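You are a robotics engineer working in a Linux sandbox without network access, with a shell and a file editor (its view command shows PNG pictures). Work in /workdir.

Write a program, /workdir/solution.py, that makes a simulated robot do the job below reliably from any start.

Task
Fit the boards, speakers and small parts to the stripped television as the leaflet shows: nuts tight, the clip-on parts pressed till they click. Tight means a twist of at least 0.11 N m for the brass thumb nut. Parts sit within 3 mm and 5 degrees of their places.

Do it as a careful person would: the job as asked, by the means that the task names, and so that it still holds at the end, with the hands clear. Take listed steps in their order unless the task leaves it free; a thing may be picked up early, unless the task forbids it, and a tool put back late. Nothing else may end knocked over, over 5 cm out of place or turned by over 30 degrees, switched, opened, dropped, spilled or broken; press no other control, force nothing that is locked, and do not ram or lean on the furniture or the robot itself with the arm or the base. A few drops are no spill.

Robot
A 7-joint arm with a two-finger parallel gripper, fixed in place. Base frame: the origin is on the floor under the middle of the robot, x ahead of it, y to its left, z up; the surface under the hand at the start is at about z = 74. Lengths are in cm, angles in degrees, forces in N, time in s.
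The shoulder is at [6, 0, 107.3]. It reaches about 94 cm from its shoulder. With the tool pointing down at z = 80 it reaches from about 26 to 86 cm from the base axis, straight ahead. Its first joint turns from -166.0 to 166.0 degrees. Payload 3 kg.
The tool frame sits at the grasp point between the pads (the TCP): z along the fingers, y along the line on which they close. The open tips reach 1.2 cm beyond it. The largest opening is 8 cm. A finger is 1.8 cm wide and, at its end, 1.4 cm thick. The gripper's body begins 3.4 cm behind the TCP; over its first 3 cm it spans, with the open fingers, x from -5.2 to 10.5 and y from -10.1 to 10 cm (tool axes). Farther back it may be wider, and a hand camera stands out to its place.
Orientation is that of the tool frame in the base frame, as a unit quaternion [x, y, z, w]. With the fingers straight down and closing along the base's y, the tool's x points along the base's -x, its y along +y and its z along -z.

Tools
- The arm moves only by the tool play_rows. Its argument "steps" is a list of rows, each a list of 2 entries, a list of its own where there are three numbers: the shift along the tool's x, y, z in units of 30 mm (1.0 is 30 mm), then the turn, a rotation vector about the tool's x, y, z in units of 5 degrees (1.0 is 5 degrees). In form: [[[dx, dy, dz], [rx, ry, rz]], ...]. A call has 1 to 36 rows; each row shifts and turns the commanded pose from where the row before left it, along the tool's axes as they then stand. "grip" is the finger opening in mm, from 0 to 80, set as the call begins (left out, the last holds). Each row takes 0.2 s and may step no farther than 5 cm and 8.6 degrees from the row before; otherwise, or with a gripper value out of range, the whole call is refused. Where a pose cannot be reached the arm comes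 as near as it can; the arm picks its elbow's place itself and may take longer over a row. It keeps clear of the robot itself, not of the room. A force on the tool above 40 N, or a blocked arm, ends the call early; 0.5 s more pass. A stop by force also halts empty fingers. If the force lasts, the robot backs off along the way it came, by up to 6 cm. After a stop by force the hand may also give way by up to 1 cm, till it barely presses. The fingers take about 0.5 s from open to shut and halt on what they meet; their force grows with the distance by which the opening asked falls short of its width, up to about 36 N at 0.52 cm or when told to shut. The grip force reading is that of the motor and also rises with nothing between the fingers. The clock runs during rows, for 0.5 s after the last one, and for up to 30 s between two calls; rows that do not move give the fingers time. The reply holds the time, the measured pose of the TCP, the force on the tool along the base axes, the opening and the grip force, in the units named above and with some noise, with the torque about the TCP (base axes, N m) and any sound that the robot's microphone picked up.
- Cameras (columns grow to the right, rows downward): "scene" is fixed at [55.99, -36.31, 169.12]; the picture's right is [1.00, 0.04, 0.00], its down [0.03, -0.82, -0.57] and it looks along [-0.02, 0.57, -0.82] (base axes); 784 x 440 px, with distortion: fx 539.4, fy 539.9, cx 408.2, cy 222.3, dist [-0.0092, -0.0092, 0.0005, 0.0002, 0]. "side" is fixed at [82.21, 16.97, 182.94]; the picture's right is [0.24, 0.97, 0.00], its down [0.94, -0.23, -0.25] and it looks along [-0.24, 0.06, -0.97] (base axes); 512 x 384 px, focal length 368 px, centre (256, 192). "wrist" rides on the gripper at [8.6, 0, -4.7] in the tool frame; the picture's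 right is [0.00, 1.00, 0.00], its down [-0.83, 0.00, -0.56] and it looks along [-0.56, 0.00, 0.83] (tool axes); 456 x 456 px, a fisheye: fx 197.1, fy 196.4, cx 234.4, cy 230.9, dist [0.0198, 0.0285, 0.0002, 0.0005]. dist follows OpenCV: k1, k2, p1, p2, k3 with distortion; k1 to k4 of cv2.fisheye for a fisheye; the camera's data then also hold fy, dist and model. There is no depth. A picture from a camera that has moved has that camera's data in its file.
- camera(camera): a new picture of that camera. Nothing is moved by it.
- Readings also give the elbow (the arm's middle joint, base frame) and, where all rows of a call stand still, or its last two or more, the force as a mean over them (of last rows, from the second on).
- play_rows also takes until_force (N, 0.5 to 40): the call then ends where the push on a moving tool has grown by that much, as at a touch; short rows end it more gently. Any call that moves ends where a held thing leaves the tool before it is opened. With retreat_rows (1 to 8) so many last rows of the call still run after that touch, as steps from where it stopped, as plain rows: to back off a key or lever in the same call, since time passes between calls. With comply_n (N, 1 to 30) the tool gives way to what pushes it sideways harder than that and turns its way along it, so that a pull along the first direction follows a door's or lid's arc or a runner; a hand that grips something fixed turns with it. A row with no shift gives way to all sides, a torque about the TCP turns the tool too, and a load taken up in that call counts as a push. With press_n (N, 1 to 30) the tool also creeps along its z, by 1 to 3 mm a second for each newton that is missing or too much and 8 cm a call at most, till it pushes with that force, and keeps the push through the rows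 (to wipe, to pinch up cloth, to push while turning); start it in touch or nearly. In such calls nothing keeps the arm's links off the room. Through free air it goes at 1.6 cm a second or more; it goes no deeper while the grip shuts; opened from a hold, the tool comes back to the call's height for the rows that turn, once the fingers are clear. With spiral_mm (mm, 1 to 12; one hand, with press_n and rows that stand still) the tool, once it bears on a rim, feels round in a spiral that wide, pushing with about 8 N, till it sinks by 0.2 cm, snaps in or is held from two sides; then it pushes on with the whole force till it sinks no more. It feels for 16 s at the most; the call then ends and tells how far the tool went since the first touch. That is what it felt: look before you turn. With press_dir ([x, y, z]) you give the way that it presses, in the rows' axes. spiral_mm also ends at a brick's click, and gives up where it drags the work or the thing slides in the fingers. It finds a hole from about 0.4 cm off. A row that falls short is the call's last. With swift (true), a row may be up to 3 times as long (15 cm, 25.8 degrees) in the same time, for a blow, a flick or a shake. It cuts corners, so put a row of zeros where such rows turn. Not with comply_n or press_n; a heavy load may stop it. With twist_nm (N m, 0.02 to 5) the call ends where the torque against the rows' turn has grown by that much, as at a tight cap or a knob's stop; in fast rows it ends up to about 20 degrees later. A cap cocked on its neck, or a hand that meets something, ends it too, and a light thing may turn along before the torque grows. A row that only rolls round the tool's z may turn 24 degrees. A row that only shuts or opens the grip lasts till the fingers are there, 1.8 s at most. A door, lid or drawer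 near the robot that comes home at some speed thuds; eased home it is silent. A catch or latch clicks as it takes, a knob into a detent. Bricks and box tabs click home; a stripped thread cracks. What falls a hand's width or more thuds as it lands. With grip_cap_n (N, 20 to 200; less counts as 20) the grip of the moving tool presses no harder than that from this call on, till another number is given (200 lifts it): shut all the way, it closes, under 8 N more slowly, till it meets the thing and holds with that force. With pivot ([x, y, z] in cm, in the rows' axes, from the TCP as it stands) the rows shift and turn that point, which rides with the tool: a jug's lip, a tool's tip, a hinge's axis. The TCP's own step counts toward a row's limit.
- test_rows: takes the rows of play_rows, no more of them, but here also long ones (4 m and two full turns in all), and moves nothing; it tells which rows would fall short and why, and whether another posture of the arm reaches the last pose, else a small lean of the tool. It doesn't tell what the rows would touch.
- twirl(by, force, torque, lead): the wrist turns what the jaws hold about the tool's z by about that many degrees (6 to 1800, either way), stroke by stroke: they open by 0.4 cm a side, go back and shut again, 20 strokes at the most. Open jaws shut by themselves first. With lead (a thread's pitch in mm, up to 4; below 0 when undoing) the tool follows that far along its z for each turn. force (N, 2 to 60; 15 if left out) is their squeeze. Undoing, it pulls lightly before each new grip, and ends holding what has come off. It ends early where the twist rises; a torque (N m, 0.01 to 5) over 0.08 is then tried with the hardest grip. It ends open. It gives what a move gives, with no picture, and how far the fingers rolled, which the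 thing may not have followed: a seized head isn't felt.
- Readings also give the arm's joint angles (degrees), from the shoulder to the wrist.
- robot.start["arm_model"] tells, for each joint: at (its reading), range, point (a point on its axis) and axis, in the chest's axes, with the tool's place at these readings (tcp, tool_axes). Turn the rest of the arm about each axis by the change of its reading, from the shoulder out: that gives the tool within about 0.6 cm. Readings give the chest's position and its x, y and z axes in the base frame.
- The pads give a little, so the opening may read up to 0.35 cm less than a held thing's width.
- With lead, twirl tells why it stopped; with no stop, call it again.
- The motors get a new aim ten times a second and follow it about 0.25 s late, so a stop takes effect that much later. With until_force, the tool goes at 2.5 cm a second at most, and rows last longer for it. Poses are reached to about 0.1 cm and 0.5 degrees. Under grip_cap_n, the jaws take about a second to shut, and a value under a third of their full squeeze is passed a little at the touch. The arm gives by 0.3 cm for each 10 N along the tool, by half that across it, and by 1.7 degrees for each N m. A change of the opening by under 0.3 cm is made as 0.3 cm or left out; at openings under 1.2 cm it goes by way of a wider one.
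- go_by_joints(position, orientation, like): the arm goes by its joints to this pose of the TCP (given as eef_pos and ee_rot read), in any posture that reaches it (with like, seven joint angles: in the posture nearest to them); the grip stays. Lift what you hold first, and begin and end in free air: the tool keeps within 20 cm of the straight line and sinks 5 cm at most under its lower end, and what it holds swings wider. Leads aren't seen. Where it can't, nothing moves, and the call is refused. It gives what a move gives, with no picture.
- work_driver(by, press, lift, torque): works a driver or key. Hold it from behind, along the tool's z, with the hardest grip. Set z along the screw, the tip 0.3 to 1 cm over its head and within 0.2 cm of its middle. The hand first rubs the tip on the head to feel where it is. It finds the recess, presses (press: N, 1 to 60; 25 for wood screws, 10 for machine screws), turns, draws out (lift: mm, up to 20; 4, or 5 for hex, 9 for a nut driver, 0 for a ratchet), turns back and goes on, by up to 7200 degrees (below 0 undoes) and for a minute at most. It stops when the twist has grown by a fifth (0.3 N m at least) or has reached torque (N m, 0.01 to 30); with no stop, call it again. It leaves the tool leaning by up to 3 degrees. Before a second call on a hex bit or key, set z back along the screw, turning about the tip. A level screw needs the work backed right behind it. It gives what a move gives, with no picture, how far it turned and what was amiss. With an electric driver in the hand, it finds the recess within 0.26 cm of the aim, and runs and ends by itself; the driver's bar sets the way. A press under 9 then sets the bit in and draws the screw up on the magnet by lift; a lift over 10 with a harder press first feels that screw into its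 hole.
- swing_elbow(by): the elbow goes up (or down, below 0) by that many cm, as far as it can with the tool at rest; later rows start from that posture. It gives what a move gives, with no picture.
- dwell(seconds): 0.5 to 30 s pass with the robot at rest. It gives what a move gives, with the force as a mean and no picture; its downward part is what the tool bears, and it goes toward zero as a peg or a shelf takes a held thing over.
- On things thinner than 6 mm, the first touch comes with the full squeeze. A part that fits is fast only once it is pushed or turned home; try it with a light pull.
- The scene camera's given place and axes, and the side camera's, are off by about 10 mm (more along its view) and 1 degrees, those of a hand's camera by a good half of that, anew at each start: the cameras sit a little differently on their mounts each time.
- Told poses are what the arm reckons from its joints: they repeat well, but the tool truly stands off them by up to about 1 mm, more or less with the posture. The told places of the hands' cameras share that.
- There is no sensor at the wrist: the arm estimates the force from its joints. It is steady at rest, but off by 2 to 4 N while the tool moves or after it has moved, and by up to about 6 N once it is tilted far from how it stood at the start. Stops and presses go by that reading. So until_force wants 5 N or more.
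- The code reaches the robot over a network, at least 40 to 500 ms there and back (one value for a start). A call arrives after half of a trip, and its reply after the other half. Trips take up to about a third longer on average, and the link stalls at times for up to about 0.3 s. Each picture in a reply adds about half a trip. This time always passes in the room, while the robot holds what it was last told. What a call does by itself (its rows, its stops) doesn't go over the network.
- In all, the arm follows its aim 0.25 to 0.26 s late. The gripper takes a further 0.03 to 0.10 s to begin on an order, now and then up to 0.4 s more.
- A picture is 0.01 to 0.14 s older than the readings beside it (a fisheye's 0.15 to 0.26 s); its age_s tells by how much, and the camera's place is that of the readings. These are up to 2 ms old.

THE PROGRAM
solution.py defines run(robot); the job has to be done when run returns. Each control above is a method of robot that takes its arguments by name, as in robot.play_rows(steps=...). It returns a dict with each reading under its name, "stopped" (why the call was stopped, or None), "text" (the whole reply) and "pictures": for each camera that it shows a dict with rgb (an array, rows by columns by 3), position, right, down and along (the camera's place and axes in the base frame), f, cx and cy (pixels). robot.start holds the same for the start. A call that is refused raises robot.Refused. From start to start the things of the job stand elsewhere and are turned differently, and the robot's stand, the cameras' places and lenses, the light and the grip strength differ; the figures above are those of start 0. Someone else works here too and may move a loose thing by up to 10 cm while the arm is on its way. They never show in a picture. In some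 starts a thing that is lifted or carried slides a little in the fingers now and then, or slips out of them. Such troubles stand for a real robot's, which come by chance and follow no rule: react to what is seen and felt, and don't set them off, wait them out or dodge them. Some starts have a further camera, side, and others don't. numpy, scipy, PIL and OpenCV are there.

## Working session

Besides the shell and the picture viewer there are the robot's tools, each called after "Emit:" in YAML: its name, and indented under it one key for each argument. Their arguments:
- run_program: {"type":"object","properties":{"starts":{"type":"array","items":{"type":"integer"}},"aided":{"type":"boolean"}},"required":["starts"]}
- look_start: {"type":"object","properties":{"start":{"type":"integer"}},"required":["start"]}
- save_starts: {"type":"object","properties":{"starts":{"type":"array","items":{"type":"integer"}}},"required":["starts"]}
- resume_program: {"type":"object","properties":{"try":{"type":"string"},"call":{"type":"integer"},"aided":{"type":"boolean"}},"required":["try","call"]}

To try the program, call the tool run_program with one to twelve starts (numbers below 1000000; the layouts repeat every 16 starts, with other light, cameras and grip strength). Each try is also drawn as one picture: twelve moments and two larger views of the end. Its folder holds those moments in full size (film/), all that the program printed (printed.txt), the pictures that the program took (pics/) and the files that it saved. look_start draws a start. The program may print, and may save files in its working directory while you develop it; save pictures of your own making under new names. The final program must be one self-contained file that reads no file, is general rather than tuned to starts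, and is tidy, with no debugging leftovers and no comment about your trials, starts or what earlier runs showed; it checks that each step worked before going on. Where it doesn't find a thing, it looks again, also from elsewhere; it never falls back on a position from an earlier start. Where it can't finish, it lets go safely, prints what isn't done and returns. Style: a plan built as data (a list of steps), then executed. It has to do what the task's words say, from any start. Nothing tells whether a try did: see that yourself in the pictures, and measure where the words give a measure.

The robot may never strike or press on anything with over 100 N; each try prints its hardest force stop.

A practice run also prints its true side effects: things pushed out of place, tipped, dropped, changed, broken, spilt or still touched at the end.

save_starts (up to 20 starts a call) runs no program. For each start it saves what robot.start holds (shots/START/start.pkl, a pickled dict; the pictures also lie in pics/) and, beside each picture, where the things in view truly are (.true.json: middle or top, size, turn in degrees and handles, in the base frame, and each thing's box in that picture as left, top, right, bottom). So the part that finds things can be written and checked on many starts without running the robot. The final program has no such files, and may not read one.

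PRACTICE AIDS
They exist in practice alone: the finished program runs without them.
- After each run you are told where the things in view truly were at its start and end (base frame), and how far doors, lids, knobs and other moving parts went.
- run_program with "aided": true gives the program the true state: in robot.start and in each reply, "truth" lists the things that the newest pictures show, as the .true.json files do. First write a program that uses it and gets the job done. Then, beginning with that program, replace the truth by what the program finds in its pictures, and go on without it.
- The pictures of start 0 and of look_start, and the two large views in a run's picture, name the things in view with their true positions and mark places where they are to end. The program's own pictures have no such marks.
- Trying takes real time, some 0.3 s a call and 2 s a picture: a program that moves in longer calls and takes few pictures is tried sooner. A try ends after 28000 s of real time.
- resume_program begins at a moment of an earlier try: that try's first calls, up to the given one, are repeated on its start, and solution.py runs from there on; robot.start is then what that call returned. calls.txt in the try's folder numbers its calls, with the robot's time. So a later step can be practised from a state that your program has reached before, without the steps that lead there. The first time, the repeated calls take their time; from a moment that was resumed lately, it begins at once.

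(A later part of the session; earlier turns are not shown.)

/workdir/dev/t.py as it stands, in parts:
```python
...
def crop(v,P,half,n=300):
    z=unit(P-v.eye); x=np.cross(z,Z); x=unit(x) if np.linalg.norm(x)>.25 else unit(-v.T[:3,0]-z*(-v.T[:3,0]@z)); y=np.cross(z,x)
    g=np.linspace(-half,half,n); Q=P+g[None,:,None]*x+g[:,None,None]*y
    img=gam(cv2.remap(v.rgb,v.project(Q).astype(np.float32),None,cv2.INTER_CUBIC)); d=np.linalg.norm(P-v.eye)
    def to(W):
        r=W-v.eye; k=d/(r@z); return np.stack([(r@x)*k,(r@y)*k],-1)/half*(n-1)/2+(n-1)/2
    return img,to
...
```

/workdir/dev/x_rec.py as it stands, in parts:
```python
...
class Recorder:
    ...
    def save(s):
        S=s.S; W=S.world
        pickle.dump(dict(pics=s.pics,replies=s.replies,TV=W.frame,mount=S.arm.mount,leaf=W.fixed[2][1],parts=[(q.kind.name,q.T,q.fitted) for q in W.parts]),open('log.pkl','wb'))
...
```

Emit:
run_program:
  starts: [4806,4807,4808,4809,4810,4811,4812,4813,4814,4815,4816,4817]

```text
start 4806: the program ran to its end; ended at 2628 s after 904 calls; force stops 0; side effects: none; picture: runs/036_start4806/film.png
truly, at the start (base frame, cm): nylon spacer middle [45.6, 30.2, 75.4], turned 137.0 degrees; nylon spacer middle [31.3, 46.5, 75.4], turned 160.0 degrees; nylon spacer middle [42.2, 26.1, 74.6], turned -17.0 degrees; nylon spacer middle [32.9, 42.9, 75.4], turned -148.0 degrees; green main board middle [85.1, 34.9, 76.2], turned 19.0 degrees; blue timing board middle [20.6, 74.4, 76.3], turned -45.0 degrees; brass thumb nut middle [47.7, 26.1, 75.5], turned 126.0 degrees; brass thumb nut middle [37.1, 31.6, 74.7], turned 130.0 degrees; brass thumb nut middle [33.4, 35.6, 74.7], turned 15.0 degrees; brass thumb nut middle [51.0, 20.4, 75.5], turned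 91.0 degrees; black heat sink middle [73.6, 18.2, 75.6], turned 1.0 degrees; brown supply board middle [31.3, 77.9, 77.1], turned -45.0 degrees; tin shield middle [27.0, 69.3, 75.8], turned 141.0 degrees; small speaker middle [22.0, 62.3, 76.0], turned -45.0 degrees; small speaker middle [63.2, 10.6, 76.0], turned -33.0 degrees; white mains inlet middle [15.7, 72.1, 75.7], turned -49.0 degrees
truly, at the end (base frame, cm): nylon spacer middle [52.3, 43.7, 77.0], turned 160.0 degrees; nylon spacer middle [60.9, 35.2, 77.0], turned 26.0 degrees; green main board middle [59.4, 42.4, 78.6], turned -45.0 degrees; blue timing board middle [53.5, 53.5, 77.3], turned -45.0 degrees; brass thumb nut middle [57.9, 49.4, 78.4], turned 159.0 degrees; brass thumb nut middle [52.3, 43.7, 78.4], turned -109.0 degrees; brass thumb nut middle [60.8, 35.3, 78.4], turned 129.0 degrees; brass thumb nut middle [66.4, 40.9, 78.4], turned -179.0 degrees; black heat sink middle [59.4, 43.5, 78.7], turned -45.0 degrees; brown supply board middle [43.7, 58.9, 78.7], turned -45.0 degrees; tin shield middle [53.5, 53.5, 77.4], turned 135.0 degrees; small speaker middle [35.5, 49.5, 77.6], turned -45.0 degrees; small speaker middle [52.6, 32.6, 77.6], turned -45.0 degrees; white mains inlet middle [35.3, 56.4, 77.5], turned -45.0 degrees; red key block middle [43.8, 40.8, 77.4], turned -45.0 degrees; yellow cable saddle middle [42.2, 49.2, 77.4], turned -45.0 degrees
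All parts are fitted.

start 4807: the program ran to its end; ended at 2555 s after 932 calls; force stops 0; side effects: none; picture: runs/036_start4807/film.png
truly, at the start (base frame, cm): nylon spacer middle [33.1, 28.8, 75.4], turned -163.0 degrees; nylon spacer middle [29.9, 23.3, 74.6], turned 142.0 degrees; nylon spacer middle [20.2, 33.0, 74.6], turned 127.0 degrees; nylon spacer middle [24.6, 29.6, 74.6], turned -123.0 degrees; green main board middle [78.4, 25.6, 76.3], turned -17.0 degrees; blue timing board middle [13.6, 67.3, 76.3], turned -45.0 degrees; brass thumb nut middle [36.8, 17.1, 74.7], turned -27.0 degrees; brass thumb nut middle [18.1, 38.6, 75.5], turned -95.0 degrees; brass thumb nut middle [29.1, 29.8, 75.5], turned -34.0 degrees; brass thumb nut middle [35.7, 22.4, 75.5], turned 146.0 degrees; black heat sink middle [62.9, 23.3, 75.6], turned -20.0 degrees; brown supply board middle [29.2, 67.2, 76.7], turned 31.0 degrees; tin shield middle [18.5, 77.0, 75.8], turned -40.0 degrees; small speaker middle [18.3, 58.8, 76.0], turned -63.0 degrees; small speaker middle [50.6, 7.6, 76.0], turned 125.0 degrees; white mains inlet middle [16.8, 70.6, 75.7], turned -129.0 degrees
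truly, at the end (base frame, cm): green main board middle [52.2, 35.0, 78.6], turned -45.0 degrees; blue timing board middle [46.5, 46.2, 77.3], turned -45.0 degrees; brass thumb nut middle [59.3, 33.5, 78.4], turned 99.0 degrees; brass thumb nut middle [53.6, 27.9, 78.4], turned 11.0 degrees; brass thumb nut middle [45.1, 36.5, 78.4], turned 120.0 degrees; brass thumb nut middle [50.8, 42.1, 78.4], turned -46.0 degrees; black heat sink middle [52.2, 36.2, 78.7], turned -44.0 degrees; brown supply board middle [36.8, 51.8, 78.7], turned -45.0 degrees; tin shield middle [46.5, 46.2, 77.4], turned -46.0 degrees; small speaker middle [28.4, 42.5, 77.6], turned -45.0 degrees; small speaker middle [45.3, 25.4, 77.6], turned -45.0 degrees; white mains inlet middle [28.3, 49.4, 77.5], turned -45.0 degrees; red key block middle [36.6, 33.7, 77.4], turned -45.0 degrees; yellow cable saddle middle [35.1, 42.1, 77.4], turned -46.0 degrees; yellow cable saddle middle [41.0, 38.7, 77.4], turned 134.0 degrees; black socket plate middle [58.2, 28.9, 78.1], turned -45.0 degrees
All parts are fitted.

start 4808: the program ran to its end; ended at 2832 s after 1113 calls; force stops 0; side effects: none; picture: runs/036_start4808/film.png
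truly, at the start (base frame, cm): nylon spacer middle [17.7, 30.3, 74.6], turned 44.0 degrees; nylon spacer middle [26.7, 25.4, 75.4], turned -12.0 degrees; nylon spacer middle [34.4, 13.6, 74.6], turned -43.0 degrees; nylon spacer middle [45.3, 1.4, 74.6], turned -83.0 degrees; green main board middle [78.8, 8.2, 76.7], turned -7.0 degrees; blue timing board middle [17.1, 56.7, 76.3], turned -45.0 degrees; brass thumb nut middle [26.7, 19.4, 74.7], turned -18.0 degrees; brass thumb nut middle [30.2, 14.9, 74.7], turned -2.0 degrees; brass thumb nut middle [38.7, 9.1, 74.7], turned 139.0 degrees; brass thumb nut middle [39.7, 14.9, 75.5], turned 103.0 degrees; black heat sink middle [62.7, -4.2, 75.6], turned 159.0 degrees; brown supply board middle [23.8, 67.7, 76.4], turned 68.0 degrees; tin shield middle [27.2, 50.6, 75.8], turned -29.0 degrees; small speaker middle [18.4, 44.6, 76.0], turned -45.0 degrees; small speaker middle [55.2, -10.0, 75.3], turned 148.0 degrees; white mains inlet middle [12.7, 54.1, 75.7], turned 73.0 degrees
truly, at the end (base frame, cm): green main board middle [55.6, 24.3, 78.6], turned -45.0 degrees; blue timing board middle [49.9, 35.5, 77.3], turned -45.0 degrees; brass thumb nut middle [48.6, 25.8, 78.4], turned 176.0 degrees; brass thumb nut middle [57.0, 17.2, 78.4], turned -107.0 degrees; brass thumb nut middle [54.3, 31.4, 78.4], turned -172.0 degrees; brass thumb nut middle [62.7, 22.9, 78.4], turned 72.0 degrees; black heat sink middle [55.6, 25.4, 78.7], turned 135.0 degrees; brown supply board middle [40.2, 41.1, 78.7], turned -45.0 degrees; tin shield middle [49.9, 35.5, 77.4], turned -46.0 degrees; small speaker middle [31.8, 31.8, 77.6], turned -45.0 degrees; small speaker middle [48.7, 14.7, 77.6], turned -45.0 degrees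; white mains inlet middle [31.7, 38.7, 77.5], turned 135.0 degrees; red key block middle [40.1, 23.0, 77.4], turned -45.0 degrees; yellow cable saddle middle [44.4, 28.0, 77.4], turned -45.0 degrees; yellow cable saddle middle [38.6, 31.4, 77.4], turned -45.0 degrees; black socket plate middle [61.7, 18.2, 78.1], turned -45.0 degrees
Mishap: the speaker slipped out of the fingers.
Mishap: the speaker slipped out of the fingers.
All parts are fitted.

start 4809: the program ran to its end; ended at 2182 s after 882 calls; force stops 0; side effects: none; picture: runs/036_start4809/film.png
truly, at the start (base frame, cm): nylon spacer middle [29.5, 32.2, 75.4], turned 21.0 degrees; nylon spacer middle [39.0, 18.1, 75.4], turned 128.0 degrees; nylon spacer middle [40.7, 21.0, 75.4], turned 111.0 degrees; nylon spacer middle [31.4, 25.5, 75.4], turned -117.0 degrees; green main board middle [82.2, 21.4, 76.4], turned -1.0 degrees; blue timing board middle [17.1, 63.8, 76.3], turned -45.0 degrees; brass thumb nut middle [36.7, 26.1, 75.5], turned 30.0 degrees; brass thumb nut middle [41.4, 15.2, 75.5], turned 68.0 degrees; brass thumb nut middle [25.5, 31.0, 75.5], turned 110.0 degrees; brass thumb nut middle [51.3, 12.0, 75.5], turned -73.0 degrees; black heat sink middle [69.9, 12.0, 75.6], turned -82.0 degrees; brown supply board middle [24.0, 71.2, 76.8], turned 136.0 degrees; tin shield middle [24.2, 56.0, 75.8], turned -45.0 degrees; small speaker middle [18.4, 51.7, 76.0], turned -45.0 degrees; small speaker middle [81.1, 5.9, 76.0], turned 133.0 degrees; white mains inlet middle [28.8, 60.3, 75.7], turned 142.0 degrees
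truly, at the end (base frame, cm): green main board middle [55.7, 31.3, 78.6], turned -45.0 degrees; brass thumb nut middle [54.4, 38.4, 78.4], turned -154.0 degrees; brass thumb nut middle [62.8, 29.8, 78.4], turned -95.0 degrees; brass thumb nut middle [48.7, 32.8, 78.4], turned -88.0 degrees; brass thumb nut middle [57.1, 24.2, 78.4], turned 81.0 degrees; black heat sink middle [55.7, 32.5, 78.7], turned -45.0 degrees; brown supply board middle [40.4, 48.1, 78.7], turned -46.0 degrees; tin shield middle [50.1, 42.5, 77.4], turned -46.0 degrees; small speaker middle [32.0, 38.8, 77.6], turned -45.0 degrees; small speaker middle [48.8, 21.7, 77.6], turned -45.0 degrees; white mains inlet middle [31.9, 45.8, 77.5], turned -46.0 degrees; red key block middle [40.2, 30.0, 77.4], turned 134.0 degrees; yellow cable saddle middle [38.7, 38.4, 77.4], turned 135.0 degrees; yellow cable saddle middle [44.5, 35.0, 77.4], turned -45.0 degrees; black socket plate middle [61.8, 25.2, 78.1], turned -46.0 degrees; stripped television middle [47.7, 37.5, 76.6], turned -46.0 degrees
All parts are fitted.

start 4810: the program ran to its end; ended at 2934 s after 1137 calls; force stops 0; side effects: none; picture: runs/036_start4810/film.png
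truly, at the start (base frame, cm): nylon spacer middle [44.6, 12.8, 75.4], turned 39.0 degrees; nylon spacer middle [31.0, 23.1, 75.4], turned 147.0 degrees; nylon spacer middle [32.3, 17.2, 75.4], turned -62.0 degrees; nylon spacer middle [13.4, 32.7, 74.6], turned 36.0 degrees; green main board middle [76.0, 7.8, 76.3], turned -40.0 degrees; blue timing board middle [13.6, 60.2, 76.3], turned -45.0 degrees; brass thumb nut middle [24.8, 19.5, 74.7], turned -119.0 degrees; brass thumb nut middle [18.4, 27.8, 74.7], turned -154.0 degrees; brass thumb nut middle [39.0, 8.5, 74.7], turned -69.0 degrees; brass thumb nut middle [43.1, 7.2, 75.5], turned 99.0 degrees; black heat sink middle [47.7, 0.8, 75.5], turned 41.0 degrees; brown supply board middle [25.2, 66.4, 77.1], turned -112.0 degrees; tin shield middle [19.6, 53.0, 75.8], turned -126.0 degrees; small speaker middle [14.9, 48.1, 76.0], turned -45.0 degrees; small speaker middle [60.0, -1.4, 76.0], turned 75.0 degrees; white mains inlet middle [4.7, 56.3, 75.7], turned 44.0 degrees
truly, at the end (base frame, cm): nylon spacer middle [45.0, 29.4, 77.0], turned 37.0 degrees; nylon spacer middle [53.5, 20.9, 77.0], turned 36.0 degrees; green main board middle [52.1, 28.0, 78.6], turned -44.0 degrees; blue timing board middle [46.1, 39.1, 77.3], turned -45.0 degrees; brass thumb nut middle [53.5, 20.9, 78.4], turned -9.0 degrees; brass thumb nut middle [45.0, 29.3, 78.4], turned -43.0 degrees; brass thumb nut middle [59.1, 26.6, 78.4], turned 33.0 degrees; brass thumb nut middle [50.6, 35.0, 78.4], turned -106.0 degrees; black heat sink middle [52.0, 29.2, 78.7], turned 136.0 degrees; brown supply board middle [36.4, 44.5, 78.7], turned -44.0 degrees; tin shield middle [46.2, 39.1, 77.4], turned -44.0 degrees; small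 speaker middle [28.2, 35.0, 77.6], turned -45.0 degrees; small speaker middle [45.3, 18.2, 77.6], turned -45.0 degrees; white mains inlet middle [28.0, 42.0, 77.5], turned -44.0 degrees; red key block middle [36.5, 26.4, 77.4], turned 135.0 degrees; yellow cable saddle middle [34.9, 34.7, 77.4], turned 134.0 degrees
Mishap: the cable saddle has slid down between the fingers.
All parts are fitted.

start 4811: the program ran to its end; ended at 2644 s after 930 calls; force stops 0; side effects: none; picture: runs/036_start4811/film.png
truly, at the start (base frame, cm): nylon spacer middle [37.8, 16.8, 74.6], turned -67.0 degrees; nylon spacer middle [44.6, 14.1, 75.4], turned 127.0 degrees; nylon spacer middle [37.5, 20.0, 74.6], turned -129.0 degrees; nylon spacer middle [40.5, -13.2, 75.4], turned -9.0 degrees; green main board middle [70.0, -31.7, 76.8], turned 167.0 degrees; blue timing board middle [57.2, 43.0, 76.3], turned -90.0 degrees; brass thumb nut middle [40.9, 1.5, 75.5], turned 103.0 degrees; brass thumb nut middle [43.1, 21.3, 75.5], turned 10.0 degrees; brass thumb nut middle [43.5, 7.9, 75.5], turned 81.0 degrees; brass thumb nut middle [37.9, -7.6, 74.7], turned 174.0 degrees; black heat sink middle [66.1, -21.6, 75.6], turned 172.0 degrees; brown supply board middle [69.1, 32.8, 76.8], turned -56.0 degrees; tin shield middle [56.7, 32.5, 75.8], turned -90.0 degrees; small speaker middle [49.6, 33.5, 76.0], turned -90.0 degrees; small speaker middle [40.4, -24.9, 76.0], turned -68.0 degrees; white mains inlet middle [63.9, 43.3, 75.7], turned 73.0 degrees
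truly, at the end (base frame, cm): green main board middle [61.9, -7.0, 78.6], turned -90.0 degrees; blue timing board middle [65.8, 5.0, 77.3], turned -90.0 degrees; brass thumb nut middle [57.9, -13.0, 78.4], turned 177.0 degrees; brass thumb nut middle [57.9, -1.0, 78.4], turned 38.0 degrees; brass thumb nut middle [65.9, -1.0, 78.4], turned 161.0 degrees; brass thumb nut middle [65.9, -13.0, 78.4], turned -80.0 degrees; black heat sink middle [62.8, -6.2, 78.7], turned 90.0 degrees; brown supply board middle [62.8, 15.8, 78.7], turned -90.0 degrees; tin shield middle [65.7, 5.0, 77.4], turned -90.0 degrees; small speaker middle [50.3, 15.0, 77.6], turned -90.0 degrees; small speaker middle [50.2, -9.0, 77.6], turned -90.0 degrees; white mains inlet middle [55.1, 20.0, 77.5], turned -90.0 degrees; red key block middle [49.9, 3.0, 77.4], turned -90.0 degrees; yellow cable saddle middle [54.8, 10.0, 77.4], turned -89.0 degrees; yellow cable saddle middle [56.5, 3.5, 77.4], turned -91.0 degrees; black socket plate middle [61.9, -15.6, 78.1], turned -90.0 degrees
All parts are fitted.

start 4812: the program ran to its end; ended at 2311 s after 887 calls; force stops 0; side effects: none; picture: runs/036_start4812/film.png
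truly, at the start (base frame, cm): nylon spacer middle [28.0, 26.2, 74.6], turned 40.0 degrees; nylon spacer middle [35.3, 26.8, 75.4], turned 90.0 degrees; nylon spacer middle [32.6, 25.0, 75.4], turned 46.0 degrees; nylon spacer middle [45.8, 8.2, 74.6], turned -97.0 degrees; green main board middle [80.8, 17.2, 76.8], turned 101.0 degrees; blue timing board middle [20.6, 60.2, 76.3], turned -45.0 degrees; brass thumb nut middle [29.3, 34.8, 75.5], turned -62.0 degrees; brass thumb nut middle [34.8, 18.3, 74.7], turned 98.0 degrees; brass thumb nut middle [38.2, 20.8, 75.5], turned 112.0 degrees; brass thumb nut middle [52.5, 8.6, 75.5], turned -45.0 degrees; black heat sink middle [54.5, 3.7, 75.6], turned 16.0 degrees; brown supply board middle [32.7, 66.3, 77.1], turned 174.0 degrees; tin shield middle [27.7, 52.5, 75.8], turned -45.0 degrees; small speaker middle [22.0, 48.1, 76.0], turned -45.0 degrees; small speaker middle [79.2, -7.1, 75.2], turned -162.0 degrees; white mains inlet middle [14.9, 53.2, 75.7], turned 9.0 degrees
truly, at the end (base frame, cm): green main board middle [59.4, 28.2, 78.6], turned -45.0 degrees; blue timing board middle [53.6, 39.3, 77.3], turned -45.0 degrees; brass thumb nut middle [52.3, 29.5, 78.4], turned 43.0 degrees; brass thumb nut middle [66.5, 26.7, 78.4], turned -157.0 degrees; brass thumb nut middle [58.0, 35.2, 78.4], turned 89.0 degrees; brass thumb nut middle [60.8, 21.1, 78.4], turned -87.0 degrees; black heat sink middle [59.4, 29.3, 78.7], turned -45.0 degrees; brown supply board middle [43.9, 44.8, 78.7], turned -45.0 degrees; tin shield middle [53.6, 39.3, 77.4], turned -45.0 degrees; small speaker middle [35.6, 35.4, 77.6], turned -45.0 degrees; small speaker middle [52.5, 18.4, 77.6], turned -44.0 degrees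; white mains inlet middle [35.4, 42.3, 77.5], turned -45.0 degrees; red key block middle [43.9, 26.7, 77.4], turned -45.0 degrees; yellow cable saddle middle [42.3, 35.1, 77.4], turned -44.0 degrees; yellow cable saddle middle [48.2, 31.7, 77.4], turned -46.0 degrees; black socket plate middle [65.5, 22.1, 78.1], turned -45.0 degrees
All parts are fitted.

start 4813: the program ran to its end; ended at 2189 s after 863 calls; force stops 0; side effects: none; picture: runs/036_start4813/film.png
truly, at the start (base frame, cm): nylon spacer middle [38.7, 24.0, 75.4], turned 164.0 degrees; nylon spacer middle [42.4, 12.8, 74.6], turned -25.0 degrees; nylon spacer middle [31.2, 25.5, 75.4], turned -62.0 degrees; nylon spacer middle [40.8, 17.6, 75.4], turned -128.0 degrees; green main board middle [87.4, 5.1, 76.3], turned 8.0 degrees; blue timing board middle [24.2, 56.7, 76.3], turned -45.0 degrees; brass thumb nut middle [48.1, 5.9, 74.7], turned -13.0 degrees; brass thumb nut middle [51.0, 5.7, 75.5], turned -127.0 degrees; brass thumb nut middle [44.2, 16.2, 75.5], turned -32.0 degrees; brass thumb nut middle [56.0, 5.1, 75.5], turned -45.0 degrees; black heat sink middle [71.1, 10.8, 75.6], turned 144.0 degrees; brown supply board middle [34.8, 60.2, 77.1], turned -45.0 degrees; tin shield middle [31.3, 48.9, 75.8], turned -45.0 degrees; small speaker middle [26.9, 41.0, 76.0], turned -3.0 degrees; small speaker middle [66.0, -8.3, 76.0], turned 38.0 degrees; white mains inlet middle [20.6, 53.7, 75.7], turned -103.0 degrees
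truly, at the end (base frame, cm): nylon spacer middle [63.8, 17.2, 77.0], turned 160.0 degrees; nylon spacer middle [55.4, 25.8, 77.0], turned -126.0 degrees; green main board middle [62.4, 24.3, 78.6], turned -45.0 degrees; blue timing board middle [56.7, 35.5, 77.3], turned -46.0 degrees; brass thumb nut middle [63.8, 17.2, 78.4], turned -64.0 degrees; brass thumb nut middle [55.4, 25.8, 78.4], turned -161.0 degrees; brass thumb nut middle [61.1, 31.4, 78.4], turned 23.0 degrees; brass thumb nut middle [69.5, 22.8, 78.4], turned -63.0 degrees; black heat sink middle [62.4, 25.5, 78.7], turned 134.0 degrees; brown supply board middle [47.0, 41.1, 78.7], turned -46.0 degrees; tin shield middle [56.7, 35.5, 77.4], turned -46.0 degrees; small speaker middle [38.7, 31.8, 77.6], turned -46.0 degrees; small speaker middle [55.5, 14.7, 77.6], turned -46.0 degrees; white mains inlet middle [38.6, 38.8, 77.5], turned -46.0 degrees; red key block middle [46.9, 23.0, 77.4], turned -46.0 degrees; yellow cable saddle middle [45.4, 31.4, 77.4], turned -46.0 degrees
All parts are fitted.

start 4814: the program ran to its end; ended at 2305 s after 926 calls; force stops 0; side effects: none; picture: runs/036_start4814/film.png
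truly, at the start (base frame, cm): nylon spacer middle [26.4, 41.9, 74.6], turned 50.0 degrees; nylon spacer middle [31.0, 44.1, 75.4], turned 0.0 degrees; nylon spacer middle [41.6, 28.9, 75.4], turned -99.0 degrees; nylon spacer middle [34.5, 33.6, 74.6], turned 129.0 degrees; green main board middle [88.2, 16.7, 76.0], turned -125.0 degrees; blue timing board middle [24.2, 70.9, 76.3], turned -45.0 degrees; brass thumb nut middle [26.7, 39.4, 74.7], turned 22.0 degrees; brass thumb nut middle [48.4, 22.5, 75.5], turned 147.0 degrees; brass thumb nut middle [43.6, 25.5, 74.7], turned 149.0 degrees; brass thumb nut middle [51.4, 24.4, 75.5], turned 36.0 degrees; black heat sink middle [62.7, 17.9, 75.6], turned 114.0 degrees; brown supply board middle [34.8, 74.4, 77.1], turned -45.0 degrees; tin shield middle [31.3, 63.1, 75.8], turned -45.0 degrees; small speaker middle [25.5, 58.8, 76.0], turned -45.0 degrees; small speaker middle [69.6, 13.6, 76.0], turned 64.0 degrees; white mains inlet middle [28.6, 80.1, 75.7], turned 55.0 degrees
truly, at the end (base frame, cm): green main board middle [62.7, 38.7, 78.6], turned -46.0 degrees; blue timing board middle [57.0, 49.8, 77.3], turned -46.0 degrees; brass thumb nut middle [64.1, 31.5, 78.4], turned -98.0 degrees; brass thumb nut middle [69.8, 37.1, 78.4], turned -156.0 degrees; brass thumb nut middle [55.7, 40.1, 78.4], turned -94.0 degrees; brass thumb nut middle [61.4, 45.7, 78.4], turned 106.0 degrees; black heat sink middle [62.7, 39.8, 78.7], turned 134.0 degrees; brown supply board middle [47.3, 55.4, 78.7], turned -46.0 degrees; tin shield middle [57.0, 49.8, 77.4], turned -46.0 degrees; small speaker middle [39.0, 46.1, 77.6], turned -46.0 degrees; small speaker middle [55.8, 29.0, 77.6], turned -46.0 degrees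; white mains inlet middle [38.9, 53.0, 77.5], turned -45.0 degrees; red key block middle [47.2, 37.3, 77.4], turned 134.0 degrees; yellow cable saddle middle [45.7, 45.7, 77.4], turned -46.0 degrees; yellow cable saddle middle [51.5, 42.3, 77.4], turned -46.0 degrees; black socket plate middle [68.8, 32.4, 78.1], turned -45.0 degrees
All parts are fitted.

start 4815: the program ran to its end; ended at 2113 s after 807 calls; force stops 0; side effects: none; picture: runs/036_start4815/film.png
truly, at the start (base frame, cm): nylon spacer middle [21.4, 28.8, 75.4], turned 5.0 degrees; nylon spacer middle [35.3, 20.3, 75.4], turned 8.0 degrees; nylon spacer middle [30.0, 16.5, 74.6], turned -42.0 degrees; nylon spacer middle [37.9, 8.8, 74.6], turned -44.0 degrees; green main board middle [80.1, 18.9, 76.1], turned -113.0 degrees; blue timing board middle [17.1, 56.7, 76.3], turned -45.0 degrees; brass thumb nut middle [49.1, 2.9, 75.5], turned -21.0 degrees; brass thumb nut middle [17.1, 29.1, 74.7], turned 102.0 degrees; brass thumb nut middle [23.7, 22.3, 74.7], turned 169.0 degrees; brass thumb nut middle [47.7, 6.3, 75.5], turned 18.0 degrees; black heat sink middle [73.1, -10.0, 75.3], turned 86.0 degrees; brown supply board middle [22.5, 67.8, 76.1], turned 131.0 degrees; tin shield middle [30.3, 53.5, 75.8], turned -46.0 degrees; small speaker middle [18.4, 44.6, 76.0], turned -45.0 degrees; small speaker middle [58.7, 0.1, 76.0], turned -135.0 degrees; white mains inlet middle [7.6, 53.0, 75.7], turned 75.0 degrees
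truly, at the end (base frame, cm): green main board middle [55.6, 24.6, 78.6], turned -45.0 degrees; blue timing board middle [49.8, 35.7, 77.3], turned -45.0 degrees; brass thumb nut middle [48.5, 26.0, 78.4], turned 44.0 degrees; brass thumb nut middle [54.2, 31.7, 78.4], turned 72.0 degrees; brass thumb nut middle [57.0, 17.5, 78.4], turned -160.0 degrees; brass thumb nut middle [62.7, 23.2, 78.4], turned 73.0 degrees; black heat sink middle [55.7, 25.7, 78.7], turned 135.0 degrees; brown supply board middle [40.0, 41.3, 78.7], turned -45.0 degrees; tin shield middle [49.8, 35.8, 77.4], turned -45.0 degrees; small speaker middle [31.8, 31.9, 77.6], turned -45.0 degrees; small speaker middle [48.7, 14.9, 77.6], turned -45.0 degrees; white mains inlet middle [31.6, 38.8, 77.5], turned 135.0 degrees; red key block middle [40.0, 23.2, 77.4], turned 135.0 degrees; yellow cable saddle middle [38.5, 31.5, 77.4], turned -45.0 degrees; yellow cable saddle middle [44.4, 28.2, 77.4], turned -45.0 degrees; black socket plate middle [61.7, 18.5, 78.1], turned -45.0 degrees
All parts are fitted.

start 4816: the program ran to its end; ended at 2460 s after 970 calls; force stops 0; side effects: none; picture: runs/036_start4816/film.png
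truly, at the start (base frame, cm): nylon spacer middle [36.7, 24.8, 74.6], turned 81.0 degrees; nylon spacer middle [33.1, 31.8, 75.4], turned -126.0 degrees; nylon spacer middle [41.6, 22.8, 75.4], turned -68.0 degrees; nylon spacer middle [32.1, 34.9, 75.4], turned 172.0 degrees; green main board middle [85.7, 17.1, 76.8], turned -87.0 degrees; blue timing board middle [27.7, 60.2, 76.3], turned -45.0 degrees; brass thumb nut middle [37.1, 33.1, 75.5], turned -71.0 degrees; brass thumb nut middle [46.8, 22.2, 75.5], turned 22.0 degrees; brass thumb nut middle [51.2, 10.2, 74.7], turned 68.0 degrees; brass thumb nut middle [51.6, 18.5, 75.5], turned 4.0 degrees; black heat sink middle [84.3, -5.6, 75.3], turned 11.0 degrees; brown supply board middle [37.5, 67.2, 77.1], turned -32.0 degrees; tin shield middle [37.5, 51.0, 75.8], turned 32.0 degrees; small speaker middle [29.1, 48.1, 76.0], turned -45.0 degrees; small speaker middle [59.5, -0.8, 75.3], turned 144.0 degrees; white mains inlet middle [23.3, 57.8, 75.7], turned 179.0 degrees
truly, at the end (base frame, cm): nylon spacer middle [67.6, 20.7, 77.0], turned 166.0 degrees; green main board middle [66.2, 27.9, 78.6], turned -46.0 degrees; blue timing board middle [60.6, 39.1, 77.3], turned -46.0 degrees; brass thumb nut middle [59.2, 29.3, 78.4], turned -95.0 degrees; brass thumb nut middle [64.9, 34.9, 78.4], turned 135.0 degrees; brass thumb nut middle [67.6, 20.8, 78.4], turned 166.0 degrees; brass thumb nut middle [73.3, 26.4, 78.4], turned 47.0 degrees; black heat sink middle [66.2, 29.0, 78.7], turned 134.0 degrees; brown supply board middle [50.9, 44.7, 78.7], turned -46.0 degrees; tin shield middle [60.6, 39.1, 77.4], turned -45.0 degrees; small speaker middle [42.5, 35.4, 77.6], turned -46.0 degrees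; small speaker middle [59.3, 18.2, 77.6], turned -46.0 degrees; white mains inlet middle [42.4, 42.3, 77.5], turned -46.0 degrees; red key block middle [50.7, 26.6, 77.4], turned 135.0 degrees; yellow cable saddle middle [49.2, 35.0, 77.4], turned -45.0 degrees; yellow cable saddle middle [55.1, 31.6, 77.4], turned -46.0 degrees
All parts are fitted.

start 4817: the program ran to its end; ended at 2287 s after 926 calls; force stops 0; side effects: none; picture: runs/036_start4817/film.png
truly, at the start (base frame, cm): nylon spacer middle [38.1, 18.3, 74.6], turned -81.0 degrees; nylon spacer middle [45.6, 21.6, 75.4], turned 172.0 degrees; nylon spacer middle [38.9, -10.2, 74.6], turned -150.0 degrees; nylon spacer middle [44.6, -7.9, 75.4], turned 156.0 degrees; green main board middle [72.2, -33.4, 76.5], turned -169.0 degrees; blue timing board middle [57.2, 43.0, 76.3], turned -90.0 degrees; brass thumb nut middle [38.9, 10.5, 74.7], turned -133.0 degrees; brass thumb nut middle [41.3, 2.9, 75.5], turned 47.0 degrees; brass thumb nut middle [37.9, -15.6, 74.7], turned -22.0 degrees; brass thumb nut middle [42.7, -13.2, 75.5], turned 84.0 degrees; black heat sink middle [56.0, -31.8, 75.6], turned 79.0 degrees; brown supply board middle [67.1, 42.7, 76.8], turned -172.0 degrees; tin shield middle [65.2, 29.3, 75.8], turned 157.0 degrees; small speaker middle [53.0, 33.5, 76.0], turned -94.0 degrees; small speaker middle [39.0, -31.9, 75.9], turned -113.0 degrees; white mains inlet middle [46.8, 32.2, 75.7], turned 151.0 degrees
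truly, at the end (base frame, cm): green main board middle [61.8, -7.1, 78.6], turned -90.0 degrees; blue timing board middle [65.6, 4.9, 77.3], turned -90.0 degrees; brass thumb nut middle [57.8, -13.1, 78.4], turned -169.0 degrees; brass thumb nut middle [57.8, -1.1, 78.4], turned 26.0 degrees; brass thumb nut middle [65.8, -13.2, 78.4], turned 81.0 degrees; brass thumb nut middle [65.8, -1.2, 78.4], turned 73.0 degrees; black heat sink middle [62.6, -6.3, 78.7], turned 89.0 degrees; brown supply board middle [62.6, 15.7, 78.7], turned -90.0 degrees; tin shield middle [65.6, 4.8, 77.4], turned 90.0 degrees; small speaker middle [50.1, 14.9, 77.6], turned -90.0 degrees; small speaker middle [50.1, -9.1, 77.6], turned -90.0 degrees; white mains inlet middle [54.9, 19.9, 77.5], turned 90.0 degrees; red key block middle [49.8, 2.9, 77.4], turned -91.0 degrees; yellow cable saddle middle [56.4, 3.4, 77.4], turned -90.0 degrees; yellow cable saddle middle [54.6, 9.9, 77.4], turned -90.0 degrees; black socket plate middle [61.8, -15.7, 78.1], turned -90.0 degrees
Mishap: the socket plate slipped out of the fingers.
Mishap: the tin shield has slid down between the fingers.
All parts are fitted.
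```

```bash
cd /workdir; python - <<'E'
from PIL import Image
import glob
ds=sorted(glob.glob('runs/036_start*'))
im=Image.open(ds[0]+'/film.png'); print(im.size)
import os
print(os.listdir(ds[0]), os.listdir(ds[0]+'/film'))
for part,(a,b) in enumerate(((0,6),(6,12))):
    S=Image.new('RGB',(3*620,2*380))
    for i,d in enumerate(ds[a:b]):
        c=Image.open(d+'/film.png').convert('RGB').crop((820,670,1130,860)).resize((620,380),Image.LANCZOS)
        S.paste(c,((i%3)*620,(i//3)*380))
    S.save(f'v/end036_{part}.png')
E
```

```text
(1280, 1000)
['film', 'calls.txt', 'solution.py', 'printed.txt', 'pics', 'film.png'] ['04_354s.png', '02_135s.png', '01_55s.png', '10_2206s.png', '09_1788s.png', '00_0s.png', '03_223s.png', '07_1114s.png', '08_1422s.png', '05_560s.png', '06_807s.png', '11_2628s.png']
```

View /workdir/runs/036_start4808/film.png

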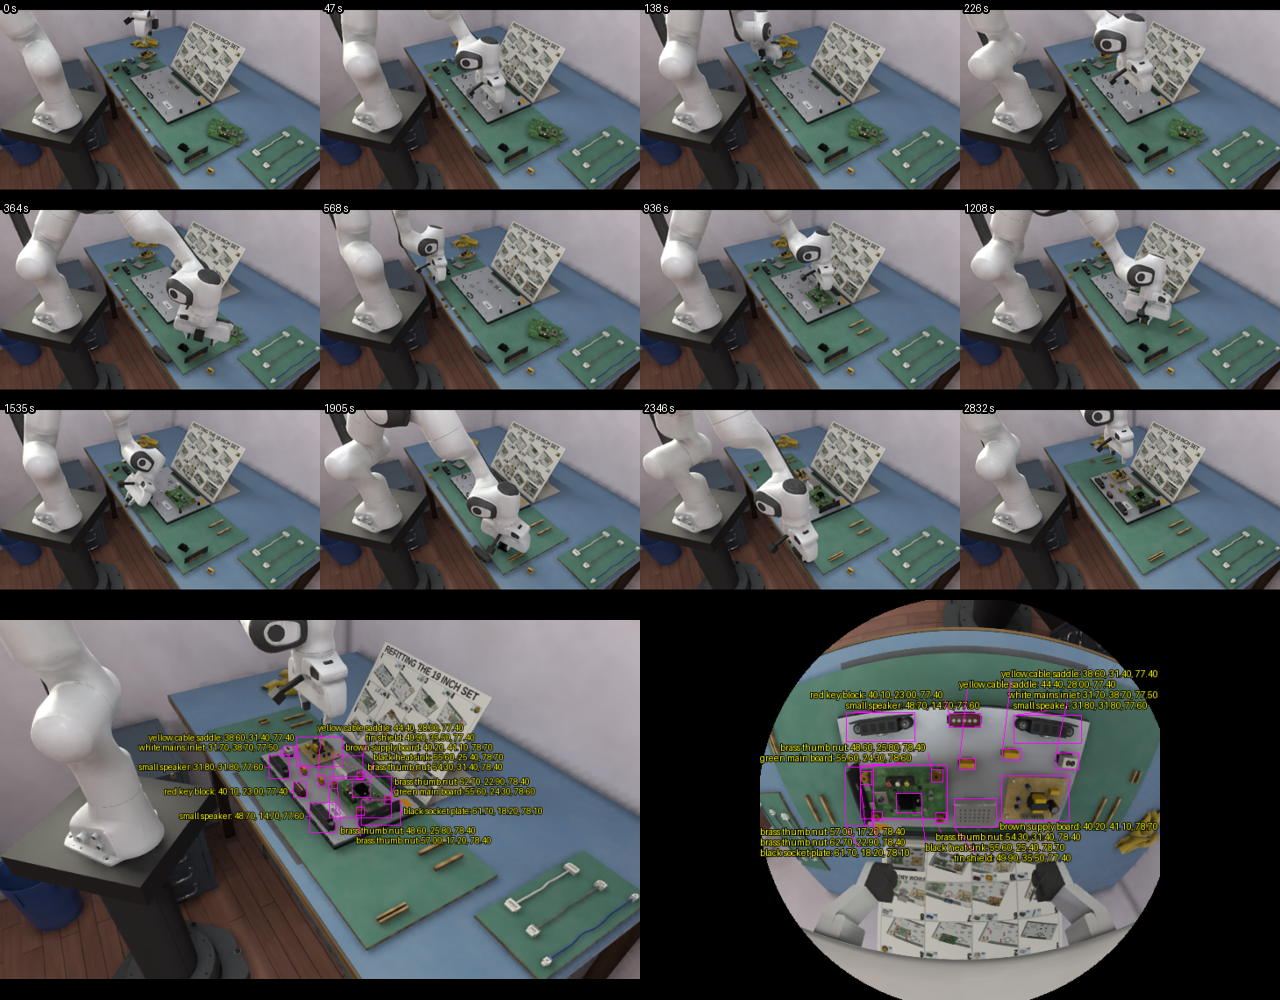

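View /workdir/v/end036_0.png

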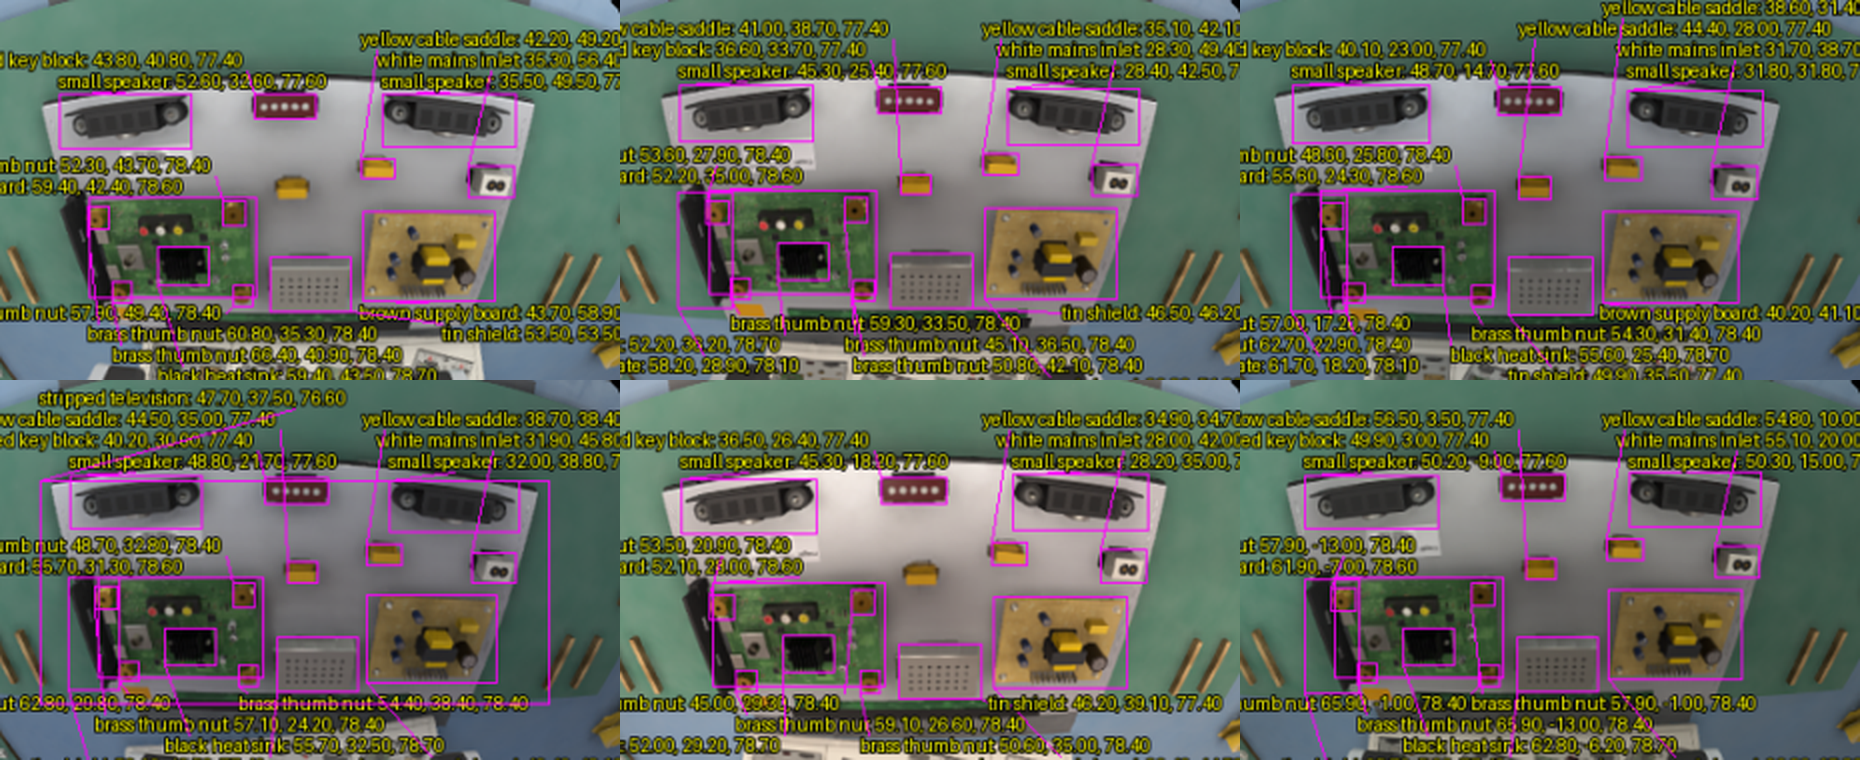

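View /workdir/v/end036_1.png

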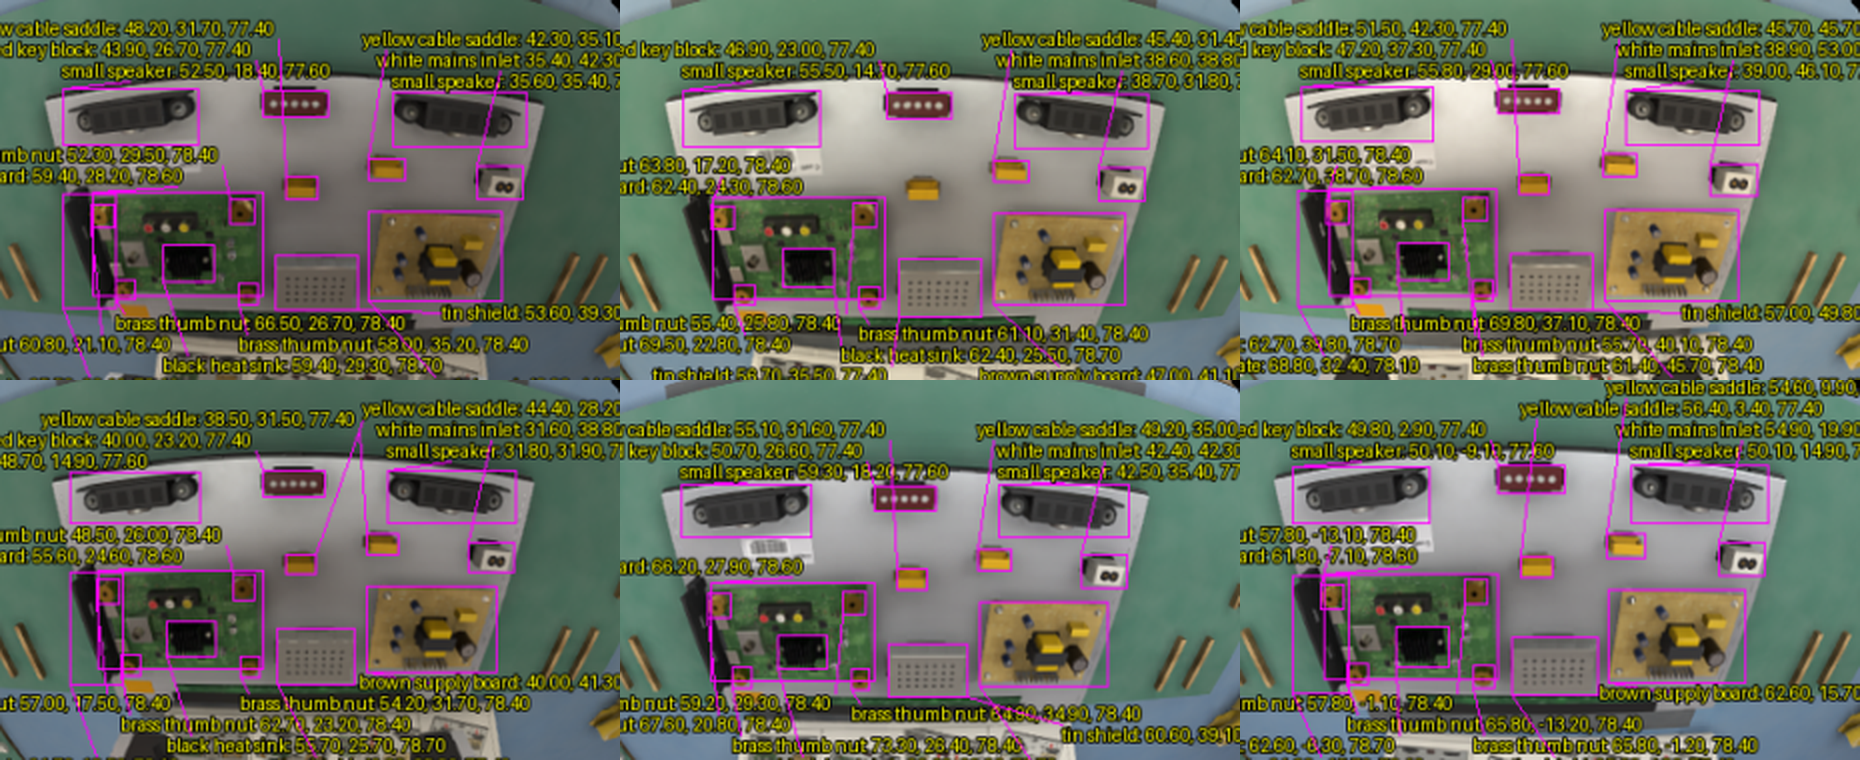

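```bash
cd /workdir; cat runs/036_start4817/printed.txt; head -5 runs/036_start4817/calls.txt | cut -c1-300; grep -c twirl runs/036_start48*/calls.txt; grep twirl runs/036_start4817/calls.txt | cut -c1-260; grep -ci click runs/036_start48*/calls.txt; cmp solution.py runs/036_start4817/solution.py && echo same; ls runs/036_start4817/pics | tail -3
```

```text
Mishap: the socket plate slipped out of the fingers.
Mishap: the tin shield has slid down between the fingers.
All parts are fitted.
1 0.1 s camera
2 0.5 s camera
3 4.2 s play_rows
4 4.3 s camera
5 7.4 s play_rows
runs/036_start4806/calls.txt:12
runs/036_start4807/calls.txt:12
runs/036_start4808/calls.txt:13
runs/036_start4809/calls.txt:12
runs/036_start4810/calls.txt:13
runs/036_start4811/calls.txt:13
runs/036_start4812/calls.txt:12
runs/036_start4813/calls.txt:12
runs/036_start4814/calls.txt:12
runs/036_start4815/calls.txt:12
runs/036_start4816/calls.txt:12
runs/036_start4817/calls.txt:13
262 597.7 s twirl
270 665.0 s twirl
278 684.4 s twirl
316 810.0 s twirl
324 887.0 s twirl
332 906.0 s twirl
340 925.2 s twirl
378 1048.6 s twirl
386 1123.9 s twirl
394 1142.3 s twirl
431 1261.3 s twirl
439 1337.3 s twirl
447 1356.2 s twirl
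runs/036_start4806/calls.txt:0
runs/036_start4807/calls.txt:0
runs/036_start4808/calls.txt:0
runs/036_start4809/calls.txt:0
runs/036_start4810/calls.txt:0
runs/036_start4811/calls.txt:0
runs/036_start4812/calls.txt:0
runs/036_start4813/calls.txt:0
runs/036_start4814/calls.txt:0
runs/036_start4815/calls.txt:0
runs/036_start4816/calls.txt:0
runs/036_start4817/calls.txt:0
same
986_wrist.png
988_wrist.json
988_wrist.png
```

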